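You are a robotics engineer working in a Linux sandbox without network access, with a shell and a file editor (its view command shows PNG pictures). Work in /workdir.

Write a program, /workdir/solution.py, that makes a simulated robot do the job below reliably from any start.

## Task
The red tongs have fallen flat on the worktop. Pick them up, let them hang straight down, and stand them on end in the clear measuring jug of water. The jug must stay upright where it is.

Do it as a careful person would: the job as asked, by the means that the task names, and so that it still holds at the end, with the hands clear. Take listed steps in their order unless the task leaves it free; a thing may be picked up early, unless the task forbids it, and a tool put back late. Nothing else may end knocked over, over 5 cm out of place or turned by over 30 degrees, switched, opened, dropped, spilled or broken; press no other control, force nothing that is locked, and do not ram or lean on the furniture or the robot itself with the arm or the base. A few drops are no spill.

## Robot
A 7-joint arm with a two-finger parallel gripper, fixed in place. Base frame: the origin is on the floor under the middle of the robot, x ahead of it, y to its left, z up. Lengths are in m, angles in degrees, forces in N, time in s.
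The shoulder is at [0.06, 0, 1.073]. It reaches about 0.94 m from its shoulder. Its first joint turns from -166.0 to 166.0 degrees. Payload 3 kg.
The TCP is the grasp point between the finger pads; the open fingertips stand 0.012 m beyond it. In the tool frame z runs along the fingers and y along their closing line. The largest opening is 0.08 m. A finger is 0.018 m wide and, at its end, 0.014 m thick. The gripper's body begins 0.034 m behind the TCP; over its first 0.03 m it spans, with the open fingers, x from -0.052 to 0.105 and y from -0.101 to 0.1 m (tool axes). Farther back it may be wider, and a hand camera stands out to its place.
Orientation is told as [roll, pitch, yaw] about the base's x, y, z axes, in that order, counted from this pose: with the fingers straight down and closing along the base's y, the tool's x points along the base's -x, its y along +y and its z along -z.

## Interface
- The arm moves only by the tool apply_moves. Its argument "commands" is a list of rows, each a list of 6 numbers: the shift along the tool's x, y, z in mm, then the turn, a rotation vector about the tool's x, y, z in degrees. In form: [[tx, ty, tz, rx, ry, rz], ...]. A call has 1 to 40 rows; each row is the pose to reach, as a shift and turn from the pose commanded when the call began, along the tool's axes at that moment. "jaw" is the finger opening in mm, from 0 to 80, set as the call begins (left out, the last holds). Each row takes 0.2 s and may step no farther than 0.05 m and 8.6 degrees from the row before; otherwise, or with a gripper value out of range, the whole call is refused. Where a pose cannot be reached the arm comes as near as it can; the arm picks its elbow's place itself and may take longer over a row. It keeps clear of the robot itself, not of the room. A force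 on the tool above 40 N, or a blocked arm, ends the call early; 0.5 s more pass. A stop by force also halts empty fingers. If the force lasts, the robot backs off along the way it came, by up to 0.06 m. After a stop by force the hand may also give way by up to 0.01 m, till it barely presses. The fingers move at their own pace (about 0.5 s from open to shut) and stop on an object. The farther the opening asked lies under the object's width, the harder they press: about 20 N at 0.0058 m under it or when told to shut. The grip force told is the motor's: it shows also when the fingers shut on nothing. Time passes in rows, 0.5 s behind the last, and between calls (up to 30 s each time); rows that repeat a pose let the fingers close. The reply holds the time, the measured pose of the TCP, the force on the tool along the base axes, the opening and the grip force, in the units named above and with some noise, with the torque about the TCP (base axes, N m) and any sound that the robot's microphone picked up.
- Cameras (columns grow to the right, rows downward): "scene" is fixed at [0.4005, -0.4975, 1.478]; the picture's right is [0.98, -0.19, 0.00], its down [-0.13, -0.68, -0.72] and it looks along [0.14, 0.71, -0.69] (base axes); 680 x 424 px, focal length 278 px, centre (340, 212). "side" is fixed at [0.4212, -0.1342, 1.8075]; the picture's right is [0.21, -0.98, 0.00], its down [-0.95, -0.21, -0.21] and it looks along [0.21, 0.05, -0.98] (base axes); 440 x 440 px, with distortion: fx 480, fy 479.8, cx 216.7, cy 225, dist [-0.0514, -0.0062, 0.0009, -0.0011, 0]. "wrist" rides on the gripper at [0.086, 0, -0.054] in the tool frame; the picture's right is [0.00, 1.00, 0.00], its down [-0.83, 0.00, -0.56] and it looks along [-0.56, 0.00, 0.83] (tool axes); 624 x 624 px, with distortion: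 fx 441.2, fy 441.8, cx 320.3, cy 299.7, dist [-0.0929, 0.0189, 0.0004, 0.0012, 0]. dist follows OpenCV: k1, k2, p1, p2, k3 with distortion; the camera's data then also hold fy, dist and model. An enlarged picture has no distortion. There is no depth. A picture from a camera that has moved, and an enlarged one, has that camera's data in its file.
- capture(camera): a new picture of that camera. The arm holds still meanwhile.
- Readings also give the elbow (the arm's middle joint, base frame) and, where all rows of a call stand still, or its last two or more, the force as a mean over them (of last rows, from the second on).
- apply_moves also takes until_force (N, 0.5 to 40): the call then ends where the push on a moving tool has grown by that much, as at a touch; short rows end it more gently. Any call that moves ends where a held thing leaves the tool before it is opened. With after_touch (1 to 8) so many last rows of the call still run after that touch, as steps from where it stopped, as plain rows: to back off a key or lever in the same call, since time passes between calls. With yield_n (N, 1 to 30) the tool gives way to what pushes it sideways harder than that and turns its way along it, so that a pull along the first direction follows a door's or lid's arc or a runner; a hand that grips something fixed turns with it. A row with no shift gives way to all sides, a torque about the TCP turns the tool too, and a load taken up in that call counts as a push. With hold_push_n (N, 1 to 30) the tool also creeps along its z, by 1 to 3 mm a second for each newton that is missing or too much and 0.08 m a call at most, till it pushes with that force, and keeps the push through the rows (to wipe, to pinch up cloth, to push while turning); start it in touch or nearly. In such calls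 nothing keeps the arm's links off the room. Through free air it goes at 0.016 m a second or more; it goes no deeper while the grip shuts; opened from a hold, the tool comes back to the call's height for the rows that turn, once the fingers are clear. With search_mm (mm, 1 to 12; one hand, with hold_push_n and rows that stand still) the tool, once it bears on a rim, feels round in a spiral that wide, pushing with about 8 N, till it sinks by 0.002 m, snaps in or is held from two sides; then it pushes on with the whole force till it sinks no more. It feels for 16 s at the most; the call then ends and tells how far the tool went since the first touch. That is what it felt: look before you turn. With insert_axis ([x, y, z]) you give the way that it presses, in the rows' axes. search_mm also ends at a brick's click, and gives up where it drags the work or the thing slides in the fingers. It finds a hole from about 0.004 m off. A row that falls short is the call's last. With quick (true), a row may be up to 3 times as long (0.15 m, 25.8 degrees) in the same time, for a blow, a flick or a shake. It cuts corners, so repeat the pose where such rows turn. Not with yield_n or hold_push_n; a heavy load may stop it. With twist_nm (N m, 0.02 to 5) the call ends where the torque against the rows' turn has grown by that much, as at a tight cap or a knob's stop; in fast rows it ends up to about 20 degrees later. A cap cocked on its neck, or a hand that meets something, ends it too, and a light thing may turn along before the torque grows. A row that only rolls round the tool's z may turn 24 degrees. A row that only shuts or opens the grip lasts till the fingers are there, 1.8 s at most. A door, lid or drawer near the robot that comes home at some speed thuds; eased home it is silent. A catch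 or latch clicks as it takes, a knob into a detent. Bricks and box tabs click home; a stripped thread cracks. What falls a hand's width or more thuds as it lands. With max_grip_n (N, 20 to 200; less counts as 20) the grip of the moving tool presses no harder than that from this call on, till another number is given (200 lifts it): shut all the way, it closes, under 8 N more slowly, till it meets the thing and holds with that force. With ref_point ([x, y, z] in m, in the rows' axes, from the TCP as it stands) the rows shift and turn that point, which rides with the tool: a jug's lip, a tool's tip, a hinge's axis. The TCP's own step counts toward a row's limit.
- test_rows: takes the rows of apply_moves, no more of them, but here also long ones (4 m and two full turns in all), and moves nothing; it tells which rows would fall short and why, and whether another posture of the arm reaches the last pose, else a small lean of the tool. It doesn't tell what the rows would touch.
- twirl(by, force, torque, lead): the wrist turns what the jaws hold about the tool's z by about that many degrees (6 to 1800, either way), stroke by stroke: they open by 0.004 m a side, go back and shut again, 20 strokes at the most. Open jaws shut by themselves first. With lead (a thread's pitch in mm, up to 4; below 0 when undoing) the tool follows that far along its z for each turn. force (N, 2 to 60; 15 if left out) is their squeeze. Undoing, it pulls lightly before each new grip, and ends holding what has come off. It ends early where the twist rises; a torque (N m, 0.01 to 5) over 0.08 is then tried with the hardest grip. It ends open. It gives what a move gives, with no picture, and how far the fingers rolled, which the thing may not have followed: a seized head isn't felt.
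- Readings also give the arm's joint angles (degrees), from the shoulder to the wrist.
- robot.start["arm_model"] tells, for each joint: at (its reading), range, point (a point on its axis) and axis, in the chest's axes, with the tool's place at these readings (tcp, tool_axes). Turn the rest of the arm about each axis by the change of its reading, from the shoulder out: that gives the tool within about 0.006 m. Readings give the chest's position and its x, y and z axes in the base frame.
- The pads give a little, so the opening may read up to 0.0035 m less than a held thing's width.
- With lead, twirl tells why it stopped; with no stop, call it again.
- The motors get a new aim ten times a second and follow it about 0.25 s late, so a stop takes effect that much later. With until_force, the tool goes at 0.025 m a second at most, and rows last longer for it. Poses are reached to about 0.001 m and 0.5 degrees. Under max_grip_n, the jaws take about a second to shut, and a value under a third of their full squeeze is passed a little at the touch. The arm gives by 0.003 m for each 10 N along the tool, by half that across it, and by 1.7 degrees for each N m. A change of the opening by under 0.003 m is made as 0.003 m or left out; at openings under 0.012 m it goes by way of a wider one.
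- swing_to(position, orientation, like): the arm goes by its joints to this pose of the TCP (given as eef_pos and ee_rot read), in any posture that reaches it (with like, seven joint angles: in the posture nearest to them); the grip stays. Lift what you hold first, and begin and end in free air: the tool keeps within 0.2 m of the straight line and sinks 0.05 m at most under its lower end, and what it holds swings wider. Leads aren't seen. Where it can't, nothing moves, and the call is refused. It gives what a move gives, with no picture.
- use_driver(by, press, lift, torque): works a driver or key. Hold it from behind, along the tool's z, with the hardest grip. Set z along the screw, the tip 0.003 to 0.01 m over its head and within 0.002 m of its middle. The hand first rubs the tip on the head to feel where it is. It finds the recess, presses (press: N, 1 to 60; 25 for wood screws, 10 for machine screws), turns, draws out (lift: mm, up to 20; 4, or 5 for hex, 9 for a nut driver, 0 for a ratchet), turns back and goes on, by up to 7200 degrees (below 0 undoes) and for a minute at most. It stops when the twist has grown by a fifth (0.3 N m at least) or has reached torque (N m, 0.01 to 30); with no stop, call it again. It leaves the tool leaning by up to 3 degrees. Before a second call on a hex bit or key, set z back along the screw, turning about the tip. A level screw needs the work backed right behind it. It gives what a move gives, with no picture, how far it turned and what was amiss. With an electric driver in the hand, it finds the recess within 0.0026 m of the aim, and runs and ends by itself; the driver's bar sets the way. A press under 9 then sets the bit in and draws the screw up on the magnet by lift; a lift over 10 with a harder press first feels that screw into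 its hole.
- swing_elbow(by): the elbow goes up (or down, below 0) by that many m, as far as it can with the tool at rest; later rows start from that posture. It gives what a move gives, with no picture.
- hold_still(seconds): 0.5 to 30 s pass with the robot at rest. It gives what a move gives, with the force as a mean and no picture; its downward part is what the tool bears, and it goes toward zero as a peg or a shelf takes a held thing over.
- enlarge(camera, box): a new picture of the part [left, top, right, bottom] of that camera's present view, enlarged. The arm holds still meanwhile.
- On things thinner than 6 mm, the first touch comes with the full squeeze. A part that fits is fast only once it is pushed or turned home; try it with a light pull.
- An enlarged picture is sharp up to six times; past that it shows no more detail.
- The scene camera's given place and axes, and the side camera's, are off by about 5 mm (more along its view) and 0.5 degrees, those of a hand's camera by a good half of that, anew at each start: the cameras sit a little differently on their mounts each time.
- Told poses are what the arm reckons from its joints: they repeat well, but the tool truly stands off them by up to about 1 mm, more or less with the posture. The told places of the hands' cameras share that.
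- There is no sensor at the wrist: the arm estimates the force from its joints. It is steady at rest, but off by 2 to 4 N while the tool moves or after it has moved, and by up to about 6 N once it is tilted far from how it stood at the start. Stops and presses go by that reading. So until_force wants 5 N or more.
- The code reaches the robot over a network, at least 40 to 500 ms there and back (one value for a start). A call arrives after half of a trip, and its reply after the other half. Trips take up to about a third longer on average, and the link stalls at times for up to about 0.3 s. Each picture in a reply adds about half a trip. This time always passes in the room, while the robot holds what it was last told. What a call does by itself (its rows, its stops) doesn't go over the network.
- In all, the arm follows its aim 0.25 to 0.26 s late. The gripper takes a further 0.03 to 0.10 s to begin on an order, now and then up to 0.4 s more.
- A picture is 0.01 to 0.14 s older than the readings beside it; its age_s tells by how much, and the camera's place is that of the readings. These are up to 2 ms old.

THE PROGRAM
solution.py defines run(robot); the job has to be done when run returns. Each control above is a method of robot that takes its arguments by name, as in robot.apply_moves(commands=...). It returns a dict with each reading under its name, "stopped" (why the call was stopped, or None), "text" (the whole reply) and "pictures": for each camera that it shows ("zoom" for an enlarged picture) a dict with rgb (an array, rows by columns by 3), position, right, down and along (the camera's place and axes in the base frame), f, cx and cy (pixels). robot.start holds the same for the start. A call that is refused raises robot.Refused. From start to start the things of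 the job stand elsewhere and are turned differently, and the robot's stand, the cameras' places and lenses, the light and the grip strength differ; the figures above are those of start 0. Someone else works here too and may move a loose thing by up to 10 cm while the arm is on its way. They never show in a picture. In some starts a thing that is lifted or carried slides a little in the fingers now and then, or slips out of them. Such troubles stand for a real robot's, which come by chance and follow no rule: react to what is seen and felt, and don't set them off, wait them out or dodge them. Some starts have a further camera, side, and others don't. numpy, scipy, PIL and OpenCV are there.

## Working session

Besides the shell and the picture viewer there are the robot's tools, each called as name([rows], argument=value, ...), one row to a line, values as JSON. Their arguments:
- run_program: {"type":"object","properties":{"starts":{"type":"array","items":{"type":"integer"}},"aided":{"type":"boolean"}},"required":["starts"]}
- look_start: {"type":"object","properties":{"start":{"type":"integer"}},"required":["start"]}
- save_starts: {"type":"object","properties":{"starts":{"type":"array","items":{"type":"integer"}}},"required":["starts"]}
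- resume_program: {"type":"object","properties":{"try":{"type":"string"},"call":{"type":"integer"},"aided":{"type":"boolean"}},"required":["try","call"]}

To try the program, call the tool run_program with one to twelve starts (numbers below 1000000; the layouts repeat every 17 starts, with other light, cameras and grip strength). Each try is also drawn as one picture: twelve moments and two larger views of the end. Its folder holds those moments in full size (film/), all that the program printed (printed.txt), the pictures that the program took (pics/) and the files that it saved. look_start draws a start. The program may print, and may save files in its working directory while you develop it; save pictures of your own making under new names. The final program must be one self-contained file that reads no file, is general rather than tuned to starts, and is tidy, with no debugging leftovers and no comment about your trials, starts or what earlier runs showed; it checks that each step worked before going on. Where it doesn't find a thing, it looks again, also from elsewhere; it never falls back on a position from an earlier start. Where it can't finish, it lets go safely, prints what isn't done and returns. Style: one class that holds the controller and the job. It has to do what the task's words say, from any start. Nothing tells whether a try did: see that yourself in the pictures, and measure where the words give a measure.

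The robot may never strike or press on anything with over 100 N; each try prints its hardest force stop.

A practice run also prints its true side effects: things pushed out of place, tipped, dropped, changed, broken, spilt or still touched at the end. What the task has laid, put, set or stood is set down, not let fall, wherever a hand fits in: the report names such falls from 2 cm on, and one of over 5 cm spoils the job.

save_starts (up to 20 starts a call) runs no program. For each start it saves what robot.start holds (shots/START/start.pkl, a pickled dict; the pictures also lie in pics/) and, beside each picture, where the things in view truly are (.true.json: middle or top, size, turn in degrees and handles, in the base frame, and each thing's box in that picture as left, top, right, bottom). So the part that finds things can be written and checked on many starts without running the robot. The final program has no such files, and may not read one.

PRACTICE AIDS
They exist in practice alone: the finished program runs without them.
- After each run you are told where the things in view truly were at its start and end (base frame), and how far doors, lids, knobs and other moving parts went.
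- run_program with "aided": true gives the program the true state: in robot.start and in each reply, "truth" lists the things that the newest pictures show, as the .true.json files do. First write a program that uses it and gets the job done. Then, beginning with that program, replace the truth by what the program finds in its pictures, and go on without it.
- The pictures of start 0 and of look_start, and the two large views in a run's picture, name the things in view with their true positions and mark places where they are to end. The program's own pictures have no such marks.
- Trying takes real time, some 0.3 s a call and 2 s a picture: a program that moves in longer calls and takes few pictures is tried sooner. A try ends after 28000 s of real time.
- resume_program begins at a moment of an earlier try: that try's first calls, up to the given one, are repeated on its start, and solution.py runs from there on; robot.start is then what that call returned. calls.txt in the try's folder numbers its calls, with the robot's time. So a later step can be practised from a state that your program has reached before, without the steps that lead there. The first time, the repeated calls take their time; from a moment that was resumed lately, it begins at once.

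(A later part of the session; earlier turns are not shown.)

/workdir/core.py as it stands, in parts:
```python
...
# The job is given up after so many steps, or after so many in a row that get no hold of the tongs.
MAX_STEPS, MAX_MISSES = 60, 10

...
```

```bash
cd /workdir; for r in 064 065 066 067 068; do python sm.py $r | cut -c1-400; grep -h "plan_shift\|JUG\|^shift" runs/${r}_*/log.txt | cut -c1-200 | head -4; done;  (sed 's/^MAX_STEPS, MAX_MISSES = 60, 10/MAX_STEPS, MAX_MISSES = 24, 8/' core.py; cat debug.py; echo "SCENS=['prop','side','across','near','out','rim']"; cat drop.py) > solution.py
```

```text
320 surveyT shift#50 shift#77 !!STOP103(left) raiseF#103 raiseT#133 standT#150 | hang ['0.2'] tl 0 seen 0
  plan_shift  along0.05 edgeTrue tz-1.00 to[0.673 0.133 0.964] spin-90 lift0.04 #31 t249 o78.4 g0 p[0.591 0.230 1.287] q[21 115 8 -185] T[0.687 0.165 0.908] y170 tl90 z0.872
shift_tongs None  #50 t286 o56.3 g0 p[0.671 0.134 0.965] q[-5 58 19 -76] T[0.670 0.214 0.915] y81 tl0 z0.9
  plan_shift  along0.08 edgeFalse tz-1.00 to[0.706 0.185 0.919] spin10 lift0.04 #59 t298 o56.3 g0 p[0.567 0.262 1.288] q[-4 117 -2 -179] T[0.670 0.214 0.915] y81 tl0 z0.9
shift_tongs None  #77 t334 o61.8 g0 p[0.706 0.184 0.919] q[1 98 -1 -74] T[0.690 0.234 0.915] y91 tl0 z0.9
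320 surveyT shift#52 shift#79 raiseT#108 standT#125 | hang ['0.2'] tl 0 seen 0
  plan_shift  along0.003 edgeTrue tz-0.98 to[0.652 0.078 0.963] spin80 lift0.185 #32 t201 o79.7 g0 p[0.768 0.055 1.289] q[18 87 -4 -177] T[0.855 -0.072 0.970] y-7 tl91 z0.879
shift_tongs None  #52 t250 o56.3 g0 p[0.651 0.077 0.964] q[12 68 0 -70] T[0.665 0.198 0.915] y77 tl0 z0.9
  plan_shift  along0.08 edgeFalse tz-1.00 to[0.716 0.149 0.918] spin10 lift0.04 #61 t262 o56.3 g0 p[0.573 0.251 1.288] q[-7 117 -4 -177] T[0.665 0.198 0.915] y77 tl0 z0.9
shift_tongs None  #79 t298 o61.8 g0 p[0.717 0.149 0.918] q[1 98 -1 -74] T[0.705 0.196 0.915] y86 tl0 z0.9
306 surveyT !!STOP46(left) shift#46 shift#74 raiseT#103 !!STOP111(left) carry_tF#111 standF#111 shift#138 raiseT#167 standT#184 | hang ['0.2', '0.2'] tl 0 seen 0
  plan_shift  along0.02 edgeTrue tz-1.00 to[0.667 0.081 0.963] spin70 lift0.04 #29 t225 o80.0 g0 p[0.624 -0.285 1.288] q[-13 106 -2 -178] T[0.751 -0.215 1.017] y21 tl90 z0.924
shift_tongs None  #46 t266 o0.0 g31 p[0.665 -0.037 1.042] q[-25 75 11 -78] T[0.616 0.017 0.915] y75 tl0 z0.9
  plan_shift  along0.08 edgeFalse tz-1.00 to[0.692 0.007 0.918] spin20 lift0.04 #56 t282 o55.7 g0 p[0.624 -0.286 1.288] q[-12 105 -2 -179] T[0.616 0.017 0.915] y75 tl0 z0.9
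shift_tongs None  #74 t325 o61.8 g0 p[0.692 0.007 0.919] q[3 108 -2 -94] T[0.674 0.051 0.915] y94 tl0 z0.9
308 surveyT shift#46 raiseT#75 standT#92 | hang ['0.1'] tl 0 seen 0
  plan_shift  along0.003 edgeTrue tz-1.00 to[0.644 0.158 0.963] spin60 lift0.185 #27 t226 o80.0 g0 p[0.536 -0.064 1.288] q[-15 131 -13 -171] T[0.625 0.014 0.937] y20 tl90 z0.899
shift_tongs None  #46 t273 o56.2 g0 p[0.643 0.158 0.963] q[4 71 14 -72] T[0.664 0.282 0.915] y91 tl180 z0.9
309 surveyT shift#45 shift#75 raiseT#104 standT#121 | hang ['0.3'] tl 0 seen 0
  plan_shift  along0.05 edgeTrue tz-1.00 to[0.663 0.193 0.962] spin-20 lift0.04 #27 t180 o80.0 g0 p[0.595 -0.083 1.288] q[-16 121 -10 -173] T[0.681 0.017 1.014] y102 tl90 z0.925
shift_tongs None  #45 t216 o55.6 g1 p[0.664 0.192 0.961] q[-5 57 20 -73] T[0.693 0.261 0.948] y89 tl145 z0.917
  plan_shift  along0.003 edgeTrue tz-0.91 to[0.671 0.085 0.977] spin40 lift0.185 #54 t229 o55.6 g0 p[0.548 0.311 1.288] q[-5 115 -2 -179] T[0.588 -0.055 0.937] y60 tl90 z0.899
shift_tongs None  #75 t286 o55.6 g0 p[0.672 0.086 0.978] q[-9 56 28 87] T[0.661 0.221 0.915] y97 tl180 z0.9
```

run_program(starts=[324,325,326,327,328,329,330,331,332,333,334,335], aided=true)

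```text
start 324: the program ran to its end; ended at 242 s after 137 calls; force stops 0; side effects: none; picture: runs/069_start324/film.png
truly, at the start (base frame, m): tongs middle [0.158, 0.72, 0.915], turned -45.0 degrees; measuring jug top [0.611, 0.477, 0.904], turned 26.0 degrees
truly, at the end (base frame, m): tongs middle [0.623, 0.47, 1.039], turned -67.0 degrees; lid middle [0.848, 0.481, 1.167], turned -25.0 degrees; measuring jug middle [0.624, 0.483, 0.972], turned 26.0 degrees; sunflower oil bottle middle [0.848, 0.481, 1.036], turned -25.0 degrees; kitchen scale middle [0.679, 0.227, 0.909], turned -41.0 degrees; kitchen scale tare button middle [0.664, 0.126, 0.919], slid to -0.0 (shut 0.0, open 0.002)
truly, parts that move: kitchen scale tare button slides from 0 (shut) to 2 (open) mm: -0 at the start, -0 to -0 on the way, -0 at the end; dial turns from 0 (shut) to 355 (open) degrees: 0 at the start, 0 to 0 on the way, 0 at the end; top pan unit pan drawer slides from 0 (shut) to 475 (open) mm: 0 at the start, 0 to 0 on the way, 0 at the end; middle pan unit pan drawer slides from 0 (shut) to 475 (open) mm: 0 at the start, 0 to 0 on the way, 0 at the end; right middle cupboard door turns from 0 (shut) to 108 (open) degrees: 0 at the start, 0 to 0 on the way, 0 at the end
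Done: the tongs stand in the jug.

start 325: the program ran to its end; ended at 460 s after 246 calls; force stops 0; side effects: none; picture: runs/069_start325/film.png
truly, at the start (base frame, m): tongs middle [0.642, 0.253, 0.915], turned -45.0 degrees
truly, at the end (base frame, m): tongs middle [0.695, -0.169, 1.039], turned -94.0 degrees; measuring jug middle [0.685, -0.15, 0.972], turned 154.0 degrees
truly, parts that move: kitchen scale tare button slides from 0 (shut) to 2 (open) mm: -0 at the start, -0 to -0 on the way, -0 at the end; right middle cupboard door turns from 0 (shut) to 108 (open) degrees: 0 at the start, 0 to 0 on the way, 0 at the end
The tongs slipped out of the fingers; I look for them again.
The tongs slipped out of the fingers; I look for them again.
The tongs slipped out of the fingers; I look for them again.
Done: the tongs stand in the jug.

start 326: the program ran to its end; ended at 220 s after 143 calls; force stops 0; side effects: none; picture: runs/069_start326/film.png
truly, at the start (base frame, m): tongs middle [0.757, 0.138, 0.915], turned 91.0 degrees; measuring jug top [0.706, -0.14, 0.904], turned -125.0 degrees; measuring jug middle [0.698, -0.152, 0.972], turned -125.0 degrees; kitchen scale tare button middle [0.708, -0.481, 0.919], slid to -0.0 (shut 0.0, open 0.002)
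truly, at the end (base frame, m): tongs middle [0.708, -0.154, 1.039], turned -106.0 degrees; measuring jug top [0.706, -0.142, 0.904], turned -125.0 degrees; measuring jug middle [0.697, -0.154, 0.972], turned -125.0 degrees
truly, parts that move: kitchen scale tare button slides from 0 (shut) to 2 (open) mm: -0 at the start, -0 to -0 on the way, -0 at the end; right middle cupboard door turns from 0 (shut) to 108 (open) degrees: 0 at the start, 0 to 0 on the way, 0 at the end
The tongs slipped out of the fingers; I look for them again.
Done: the tongs stand in the jug.

start 327: the program ran to its end; ended at 255 s after 164 calls; force stops 0; side effects: none; picture: runs/069_start327/film.png
truly, at the start (base frame, m): tongs middle [0.686, 0.156, 0.915], turned -146.0 degrees
truly, at the end (base frame, m): tongs middle [0.767, -0.186, 1.039], turned -105.0 degrees; measuring jug middle [0.766, -0.179, 0.972], turned -113.0 degrees
truly, parts that move: kitchen scale tare button slides from 0 (shut) to 2 (open) mm: -0 at the start, -0 to -0 on the way, -0 at the end
The tongs slipped out of the fingers; I look for them again.
Done: the tongs stand in the jug.

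start 328: the program ran to its end; ended at 366 s after 214 calls; force stops 0; side effects: none; picture: runs/069_start328/film.png
truly, at the start (base frame, m): tongs middle [0.023, 0.67, 0.915], turned -33.0 degrees; kitchen scale tare button middle [0.593, 0.196, 0.919], slid to -0.0 (shut 0.0, open 0.002); kitchen scale middle [0.608, 0.297, 0.909], turned -41.0 degrees; measuring jug middle [0.493, 0.547, 0.972], turned 175.0 degrees
truly, at the end (base frame, m): tongs middle [0.521, 0.536, 1.039], turned -32.0 degrees; measuring jug middle [0.497, 0.548, 0.972], turned 171.0 degrees; kitchen scale middle [0.608, 0.297, 0.909], turned -41.0 degrees; sunflower oil bottle middle [0.778, 0.552, 1.036], turned -25.0 degrees; kitchen scale tare button middle [0.593, 0.196, 0.919], slid to -0.0 (shut 0.0, open 0.002)
truly, parts that move: kitchen scale tare button slides from 0 (shut) to 2 (open) mm: -0 at the start, -0 to -0 on the way, -0 at the end; dial turns from 0 (shut) to 355 (open) degrees: 0 at the start, 0 to 0 on the way, 0 at the end; air fryer basket slides from 0 (shut) to 195 (open) mm: 0 at the start, 0 to 0 on the way, 0 at the end
Done: the tongs stand in the jug.

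start 329: the program ran to its end; ended at 280 s after 164 calls; force stops 0; side effects: none; picture: runs/069_start329/film.png
truly, at the start (base frame, m): tongs middle [0.726, 0.074, 0.915], turned -156.0 degrees; measuring jug middle [0.731, -0.239, 0.972], turned -162.0 degrees
truly, at the end (base frame, m): tongs middle [0.702, -0.235, 1.033], turned -22.0 degrees; measuring jug middle [0.729, -0.24, 0.972], turned -161.0 degrees
truly, parts that move: top pan unit pan drawer slides from 0 (shut) to 475 (open) mm: 0 at the start, 0 to 0 on the way, 0 at the end; kitchen scale tare button slides from 0 (shut) to 2 (open) mm: -0 at the start, -0 to -0 on the way, -0 at the end; right middle cupboard door turns from 0 (shut) to 108 (open) degrees: 0 at the start, 0 to 0 on the way, 0 at the end
The tongs slipped out of the fingers; I look for them again.
Done: the tongs stand in the jug.

start 330: the program ran to its end; ended at 344 s after 224 calls; force stops 0; side effects: none; picture: runs/069_start330/film.png
truly, at the start (base frame, m): tongs middle [0.725, 0.27, 0.915], turned -89.0 degrees
truly, at the end (base frame, m): tongs middle [0.748, -0.26, 1.039], turned 63.0 degrees; measuring jug middle [0.747, -0.288, 0.972], turned -124.0 degrees
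truly, parts that move: kitchen scale tare button slides from 0 (shut) to 2 (open) mm: -0 at the start, -0 to -0 on the way, -0 at the end
The tongs slipped out of the fingers; I look for them again.
Done: the tongs stand in the jug.

start 331: the program ran to its end; ended at 246 s after 142 calls; force stops 0; side effects: none; picture: runs/069_start331/film.png
truly, at the start (base frame, m): tongs middle [0.717, 0.23, 0.915], turned -177.0 degrees; measuring jug top [0.889, -0.268, 0.904], turned 83.0 degrees
truly, at the end (base frame, m): tongs middle [0.849, -0.271, 1.034], turned -18.0 degrees; measuring jug middle [0.89, -0.254, 0.972], turned 84.0 degrees; kitchen scale middle [0.84, -0.52, 0.909], turned -86.0 degrees; lid middle [1.14, -0.46, 1.167], turned -70.0 degrees; kitchen scale tare button middle [0.758, -0.581, 0.919], slid to -0.0 (shut 0.0, open 0.002)
truly, parts that move: right middle cupboard door turns from 0 (shut) to 108 (open) degrees: 0 at the start, 0 to 0 on the way, 0 at the end; kitchen scale tare button slides from 0 (shut) to 2 (open) mm: -0 at the start, -0 to -0 on the way, -0 at the end; top pan unit pan drawer slides from 0 (shut) to 475 (open) mm: 0 at the start, 0 to 0 on the way, 0 at the end
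Done: the tongs stand in the jug.

start 332: the program ran to its end; ended at 219 s after 145 calls; force stops 0; side effects: none; picture: runs/069_start332/film.png
truly, at the start (base frame, m): tongs middle [0.796, 0.29, 0.915], turned -75.0 degrees
truly, at the end (base frame, m): tongs middle [0.777, -0.134, 1.039], turned -117.0 degrees; measuring jug middle [0.776, -0.132, 0.972], turned -79.0 degrees
truly, parts that move: kitchen scale tare button slides from 0 (shut) to 2 (open) mm: -0 at the start, -0 to -0 on the way, -0 at the end
The tongs slipped out of the fingers; I look for them again.
Done: the tongs stand in the jug.

start 333: the program ran to its end; ended at 359 s after 221 calls; force stops 0; side effects: none; picture: runs/069_start333/film.png
truly, at the start (base frame, m): tongs middle [0.269, 0.476, 0.915], turned -80.0 degrees; kitchen scale middle [0.679, 0.156, 0.909], turned -41.0 degrees; kitchen scale tare button middle [0.664, 0.055, 0.919], slid to -0.0 (shut 0.0, open 0.002); measuring jug middle [0.593, 0.45, 0.972], turned -127.0 degrees
truly, at the end (base frame, m): tongs middle [0.617, 0.45, 1.039], turned -35.0 degrees; lid middle [0.848, 0.41, 1.167], turned -25.0 degrees; measuring jug middle [0.597, 0.451, 0.972], turned -123.0 degrees; sunflower oil bottle middle [0.848, 0.41, 1.036], turned -25.0 degrees; kitchen scale middle [0.679, 0.156, 0.909], turned -41.0 degrees; air fryer temperature dial middle [0.985, 0.243, 1.13], turned to 0.0 degrees (shut 0.0, open 270.0)
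truly, parts that move: kitchen scale tare button slides from 0 (shut) to 2 (open) mm: -0 at the start, -0 to -0 on the way, -0 at the end; air fryer temperature dial turns from 0 (shut) to 270 (open) degrees: 0 at the start, 0 to 0 on the way, 0 at the end; dial turns from 0 (shut) to 355 (open) degrees: 0 at the start, 0 to 0 on the way, 0 at the end
The tongs slipped out of the fingers; I look for them again.
Done: the tongs stand in the jug.

start 334: the program ran to its end; ended at 118 s after 82 calls; force stops 0; side effects: none; picture: runs/069_start334/film.png
truly, at the start (base frame, m): tongs middle [0.665, 0.122, 0.915], turned 135.0 degrees; measuring jug middle [0.62, -0.183, 0.972], turned 42.0 degrees
truly, at the end (base frame, m): tongs middle [0.607, -0.205, 1.039], turned -120.0 degrees; measuring jug middle [0.62, -0.183, 0.972], turned 43.0 degrees
truly, parts that move: kitchen scale tare button slides from 0 (shut) to 2 (open) mm: -0 at the start, -0 to -0 on the way, -0 at the end
Done: the tongs stand in the jug.

start 335: the program ran to its end; ended at 1114 s after 504 calls; force stops 0; side effects: none; picture: runs/069_start335/film.png
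truly, at the start (base frame, m): tongs middle [0.663, 0.109, 0.915], turned 117.0 degrees; measuring jug middle [0.802, -0.211, 0.972], turned -141.0 degrees
truly, at the end (base frame, m): tongs middle [0.801, -0.212, 1.039], turned -86.0 degrees; measuring jug middle [0.802, -0.212, 0.972], turned -141.0 degrees; kitchen scale tare button middle [0.758, -0.481, 0.919], slid to -0.0 (shut 0.0, open 0.002); kitchen scale middle [0.84, -0.42, 0.909], turned -86.0 degrees
truly, parts that move: kitchen scale tare button slides from 0 (shut) to 2 (open) mm: -0 at the start, -0 to -0 on the way, -0 at the end; right middle cupboard door turns from 0 (shut) to 108 (open) degrees: 0 at the start, 0 to 0 on the way, 0 at the end; top pan unit pan drawer slides from 0 (shut) to 475 (open) mm: 0 at the start, 0 to 0 on the way, 0 at the end; dial turns from 0 (shut) to 355 (open) degrees: 0 at the start, 0 to 0 on the way, 0 at the end; middle pan unit pan drawer slides from 0 (shut) to 475 (open) mm: 0 at the start, 0 to 0 on the way, 0 at the end
The tongs slipped out of the fingers; I look for them again.
The tongs slipped out of the fingers; I look for them again.
The tongs slipped out of the fingers; I look for them again.
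The tongs slipped out of the fingers; I look for them again.
Done: the tongs stand in the jug.
```

```bash
cd /workdir; cp core_v6.py solution.py; python sm.py 069 | cut -c1-700; for s in $(seq 324 335); do echo "== $s $(grep -h 'SCEN\|ACROSS\|PROP' runs/069_start$s/log.txt | tr -s ' ' | tr '\n' ' ' | cut -c1-30) $(awk '/DROP/{f=1} f&&/^find_tongs/{print; exit}' runs/069_start$s/log.txt | sed 's/#.*T\[/ T[/')" ; done; grep -h "edgeTrue" runs/069*/log.txt | cut -c1-80; grep "plan_shift\|STOP\|JUG\|SHORT\|^find\|stayed False\|DROP" runs/069_start335/log.txt | grep -v " 5$" | sed 's/the force on the tool changed by as much as was asked; the commanded pos//; s/the commanded pose is now the measured on//; s/ t[0-9]* o.* T\[/ T[/' | cut -c1-170 | head -60
```

```text
324 surveyT shift#50 shift#78 raiseT#107 standT#124 | hang ['0.2'] tl 0 seen 0
325 surveyT reach_dF#38 shift#38 shift#66 raiseT#95 !!STOP97(left) bring_nF#97 standF#97 shift#125 !!STOP150(left) raiseF#150 raiseT#180 measureF#192 standF#192 take_T#216 standT#233 | hang ['0.1', '0.5'] tl 0 seen 0
326 surveyT shift#48 raiseT#77 measureF#89 standF#89 take_T#113 standT#130 !!JUG | hang ['0.1', '0.5'] tl 0 seen 0
327 surveyT shift#49 shift#79 !!STOP104(left) raiseF#104 raiseT#134 standT#151 | hang ['0.2'] tl 0 seen 1
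328 surveyT shift#49 raiseT#78 !!JUG over_juF#95 over_juF#98 over_juF#101 over_juF#104 over_juF#107 over_juF#110 over_juF#113 over_juF#116 over_juF#119 over_juF#122 over_juF#125 standF#125 !!STOP126(force) lay_d#126 shift#155 raiseT#184 standT#201 | hang ['0.3', '0.2'] tl 0 seen 0
329 surveyT shift#49 shift#79 !!STOP104(left) raiseF#104 raiseT#134 standT#151 !!JUG | hang ['0.1'] tl 24 seen 24
330 surveyT reach_dF#38 shift#38 shift#66 raiseT#95 measureF#108 standF#108 shift#137 shift#165 raiseT#194 standT#211 | hang ['0.1', '0.1'] tl 0 seen 0
331 surveyT shift#55 shift#83 raiseT#112 standT#129 | hang ['0.1'] tl 23 seen 23
332 surveyT shift#49 raiseT#79 measureF#91 standF#91 take_T#115 standT#132 | hang ['0.3', '0.1'] tl 0 seen 0
333 surveyT shift#48 !!STOP72(left) raiseT#77 measureF#94 standF#94 !!STOP110(force) reach_dF#110 shift#110 reach_dF#131 shift#131 !!JUG shift#160 raiseT#189 standT#206 | hang ['0.7', '0.4'] tl 0 seen 0
334 surveyT raiseT#52 standT#69 | hang ['0.2'] tl 0 seen 1
335 surveyT shift#47 raiseT#77 measureF#90 standF#90 !!STOP115(left) shift#115 !!STOP143(force) !!STOP145(force) lay_d#145 shift#146 !!STOP173(force) lay_d#175 shift#176 !!STOP203(force) lay_d#205 shift#206 !!STOP233(force) lay_d#235 shift#236 !!STOP263(force) lay_d#265 shift#266 !!STOP293(force) lay_d#295 shift#296 !!STOP323(force) lay_d#325 shift#326 !!STOP353(force) shift#354 !!STOP379(left) raiseF#379 raiseT#409 !!STOP417(left) carry_tF#417 standF#417 shift#445 raiseT#474 standT#491 | hang ['0.3', '0.5', '0.5'] tl 0 seen 0
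== 324 SCEN near  
== 325 SCEN out  find_tongs True h[0.7277 -0.0908 1.1628] e1[-0.02 -0.06 -1.00] e3z0.00 yaw-111.3  T[0.720 -0.111 1.037] y-111 tl90 z0.901
== 326 SCEN out  find_tongs True h[0.7277 -0.0798 1.1617] e1[-0.02 -0.06 -1.00] e3z0.00 yaw-107.5  T[0.720 -0.101 1.037] y-108 tl90 z0.901
== 327 SCEN across  ACROSS 0.02  find_tongs True h[0.7644 -0.1201 1.0687] e1[-0.36 0.72 -0.59] e3z0.81 yaw116.4  T[0.706 -0.036 0.992] y116 tl37 z0.9
== 328 SCEN prop  PROP 0.000192912569 find_tongs True h[0.4858 0.7339 0.9146] e1[-0.67 -0.74 -0.01] e3z1.00 yaw-132.3  T[0.410 0.630 0.915] y-133 tl0 z0.9
== 329 SCEN across  ACROSS 0.2  find_tongs True h[0.7262 -0.0350 0.9153] e1[0.04 -0.73 0.69] e3z0.72 yaw-86.9  T[0.745 -0.126 1.005] y-87 tl44 z0.899
== 330 SCEN side  find_tongs True h[0.7663 0.1752 0.9140] e1[0.06 -0.99 0.11] e3z0.07 yaw-86.6  T[0.774 0.051 0.937] y-86 tl90 z0.9
== 331 SCEN across  ACROSS 0.11  find_tongs True h[0.9660 -0.3212 1.0535] e1[-0.85 0.53 0.01] e3z1.00 yaw147.9  T[0.851 -0.267 1.054] y148 tl0 z1.039
== 332 SCEN rim  find_tongs True h[0.7223 0.0000 1.1525] e1[0.23 -0.36 -0.90] e3z-0.13 yaw-57.2  T[0.754 -0.059 1.044] y-57 tl100 z0.911
== 333 SCEN prop  PROP 0.969944727886 find_tongs True h[0.5802 0.6431 0.9149] e1[-0.52 -0.85 0.00] e3z1.00 yaw-121.3  T[0.526 0.526 0.915] y-121 tl0 z0.9
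== 334 SCEN near  
== 335 SCEN side  find_tongs True h[0.6505 -0.3111 0.9139] e1[0.23 0.97 0.01] e3z1.00 yaw76.4  T[0.694 -0.191 0.915] y76 tl180 z0.9
  plan_shift  along0.14 edgeTrue tz-1.00 to[0.724 0.077 0.963] spin-120 lift0.04
  plan_shift  along0.18 edgeTrue tz-1.00 to[0.694 0.142 0.963] spin-120 lift0.04
  plan_shift  along0.08 edgeFalse tz-1.00 to[0.725 0.090 0.918] spin-20 lift0.04 #29 T[0.663 0.109 0.915] y117 tl0 z0.9
find_tongs True h[0.7327 0.0101 0.9133] e1[-0.09 1.00 0.02] e3z1.00 yaw95.1 #57 T[0.706 0.136 0.915] y95 tl0 z0.9
  DROP side #85 T[0.770 -0.105 1.029] y86 tl88 z0.9
find_tongs True h[0.6505 -0.3111 0.9139] e1[0.23 0.97 0.01] e3z1.00 yaw76.4 #99 T[0.694 -0.191 0.915] y76 tl180 z0.9
  plan_shift  along0.003 edgeFalse tz-0.81 to[0.731 0.029 0.922] spin10 lift0.185 #99 T[0.694 -0.191 0.915] y76 tl180 z0.9
  !!STOP 115 apply_moves stopped in row 7: the held thing left the tool; e [0.640 -0.300 1.021] F [0.5 1.6 -1.6] o 0.0 None
find_tongs True h[0.6387 -0.3131 0.9129] e1[0.26 0.97 0.01] e3z1.00 yaw75.0 #125 T[0.685 -0.194 0.915] y75 tl180 z0.9
  plan_shift  along0.003 edgeFalse tz-0.91 to[0.720 0.006 0.923] spin20 lift0.185 #125 T[0.685 -0.194 0.915] y75 tl180 z0.9
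  !!STOP 143 apply_moves stopped in row 3:  [0.720 0.004 1.105] F [1.7 1.3 -0.2] o 0.0171 8
    !!STOP 145 apply_moves stopped in row 19: the force on the tool changed by as much as was asked; the commanded po [0.636 -0.307 0.921] F [-1.2 1.1 1.3] o 0.0168 12
find_tongs True h[0.6380 -0.3029 0.9139] e1[0.22 0.97 0.01] e3z1.00 yaw77.2 #155 T[0.680 -0.182 0.915] y77 tl180 z0.9
  plan_shift  along0.003 edgeFalse tz-0.81 to[0.739 0.017 0.922] spin10 lift0.185 #155 T[0.680 -0.182 0.915] y77 tl180 z0.9
  !!STOP 173 apply_moves stopped in row 3:  [0.740 0.015 1.106] F [-1.1 1.0 -1.5] o 0.0171 8
find_tongs True h[0.6374 -0.2951 0.9144] e1[0.23 0.97 0.01] e3z1.00 yaw76.7 #185 T[0.680 -0.175 0.915] y77 tl180 z0.9
  plan_shift  along0.003 edgeFalse tz-0.81 to[0.718 0.025 0.922] spin10 lift0.185 #185 T[0.680 -0.175 0.915] y77 tl180 z0.9
  !!STOP 203 apply_moves stopped in row 3:  [0.719 0.024 1.104] F [1.0 0.5 -0.3] o 0.0175 8
find_tongs True h[0.6368 -0.2908 0.9139] e1[0.21 0.98 0.01] e3z1.00 yaw77.8 #215 T[0.678 -0.169 0.915] y78 tl180 z0.9
  plan_shift  along0.003 edgeFalse tz-0.81 to[0.738 0.030 0.922] spin10 lift0.185 #215 T[0.678 -0.169 0.915] y78 tl180 z0.9
  !!STOP 233 apply_moves stopped in row 3:  [0.738 0.028 1.106] F [0.1 1.7 -0.4] o 0.0171 8
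find_tongs True h[0.6349 -0.2890 0.9144] e1[0.19 0.98 0.01] e3z1.00 yaw78.9 #245 T[0.673 -0.167 0.915] y79 tl180 z0.9
  plan_shift  along0.003 edgeFalse tz-0.81 to[0.736 0.013 0.922] spin20 lift0.185 #245 T[0.673 -0.167 0.915] y79 tl180 z0.9
  !!STOP 263 apply_moves stopped in row 3:  [0.737 0.013 1.104] F [0.3 0.8 -1.3] o 0.0171 8
find_tongs True h[0.6338 -0.2866 0.9134] e1[0.15 0.99 0.02] e3z1.00 yaw81.2 #275 T[0.667 -0.163 0.915] y81 tl180 z0.9
  plan_shift  along0.003 edgeFalse tz-0.89 to[0.735 0.015 0.926] spin10 lift0.185 #275 T[0.667 -0.163 0.915] y81 tl180 z0.9
  !!STOP 293 apply_moves stopped in row 3:  [0.734 0.014 1.109] F [0.1 0.6 -1.9] o 0.0171 8
find_tongs True h[0.6362 -0.2817 0.9140] e1[0.18 0.98 0.01] e3z1.00 yaw79.4 #305 T[0.673 -0.159 0.915] y79 tl180 z0.9
  plan_shift  along0.003 edgeFalse tz-0.81 to[0.737 0.019 0.922] spin10 lift0.185 #305 T[0.673 -0.159 0.915] y79 tl180 z0.9
  !!STOP 323 apply_moves stopped in row 3:  [0.739 0.019 1.106] F [2.0 1.7 -1.3] o 0.0171 8
find_tongs True h[0.6352 -0.2773 0.9136] e1[0.17 0.99 0.02] e3z1.00 yaw80.2 #335 T[0.671 -0.154 0.915] y80 tl180 z0.9
  plan_shift  along0.22 edgeFalse tz-0.81 to[0.715 0.221 0.920] spin10 lift0.04 #335 T[0.671 -0.154 0.915] y80 tl180 z0.9
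  !!STOP 353 apply_moves stopped in row 9:  [0.713 0.221 0.925] F [-0.2 2.3 2.9] o 0.0073 8
find_tongs True h[0.7136 0.0002 0.9143] e1[-0.00 1.00 0.01] e3z1.00 yaw90.0 #363 T[0.728 0.128 0.915] y90 tl180 z0.9
  !!STOP 379 apply_moves stopped in row 5: the held thing left the tool; e [0.713 0.026 0.982] F [0.3 0.9 -1.3] o 0.0175 None
find_tongs True h[0.7103 -0.0004 0.9152] e1[0.01 1.00 0.01] e3z1.00 yaw89.2 #389 T[0.727 0.126 0.915] y89 tl180 z0.9
    !!STOP 417 apply_moves stopped in row 10: the held thing left the tool;  [0.788 -0.030 1.324] F [1.3 3.4 0.9] o 0.0 None
find_tongs True h[0.7745 0.3585 0.9162] e1[0.02 -1.00 0.09] e3z0.06 yaw-89.1 #426 T[0.777 0.232 0.908] y-89 tl90 z0.872
  plan_shift  along0.18 edgeTrue tz-1.00 to[0.694 0.142 0.963] spin-120 lift0.04 #426 T[0.777 0.232 0.908] y-89 tl90 z0.872
find_tongs True h[0.8472 0.0462 0.9163] e1[-0.87 0.50 -0.00] e3z1.00 yaw150.2 #454 T[0.730 0.096 0.915] y150 tl0 z0.9
find_tongs True h[0.8046 -0.1983 1.1655] e1[-0.00 0.00 -1.00] e3z0.00 yaw103.2 #504 T[0.801 -0.212 1.039] y-86 tl90 z0.904
```

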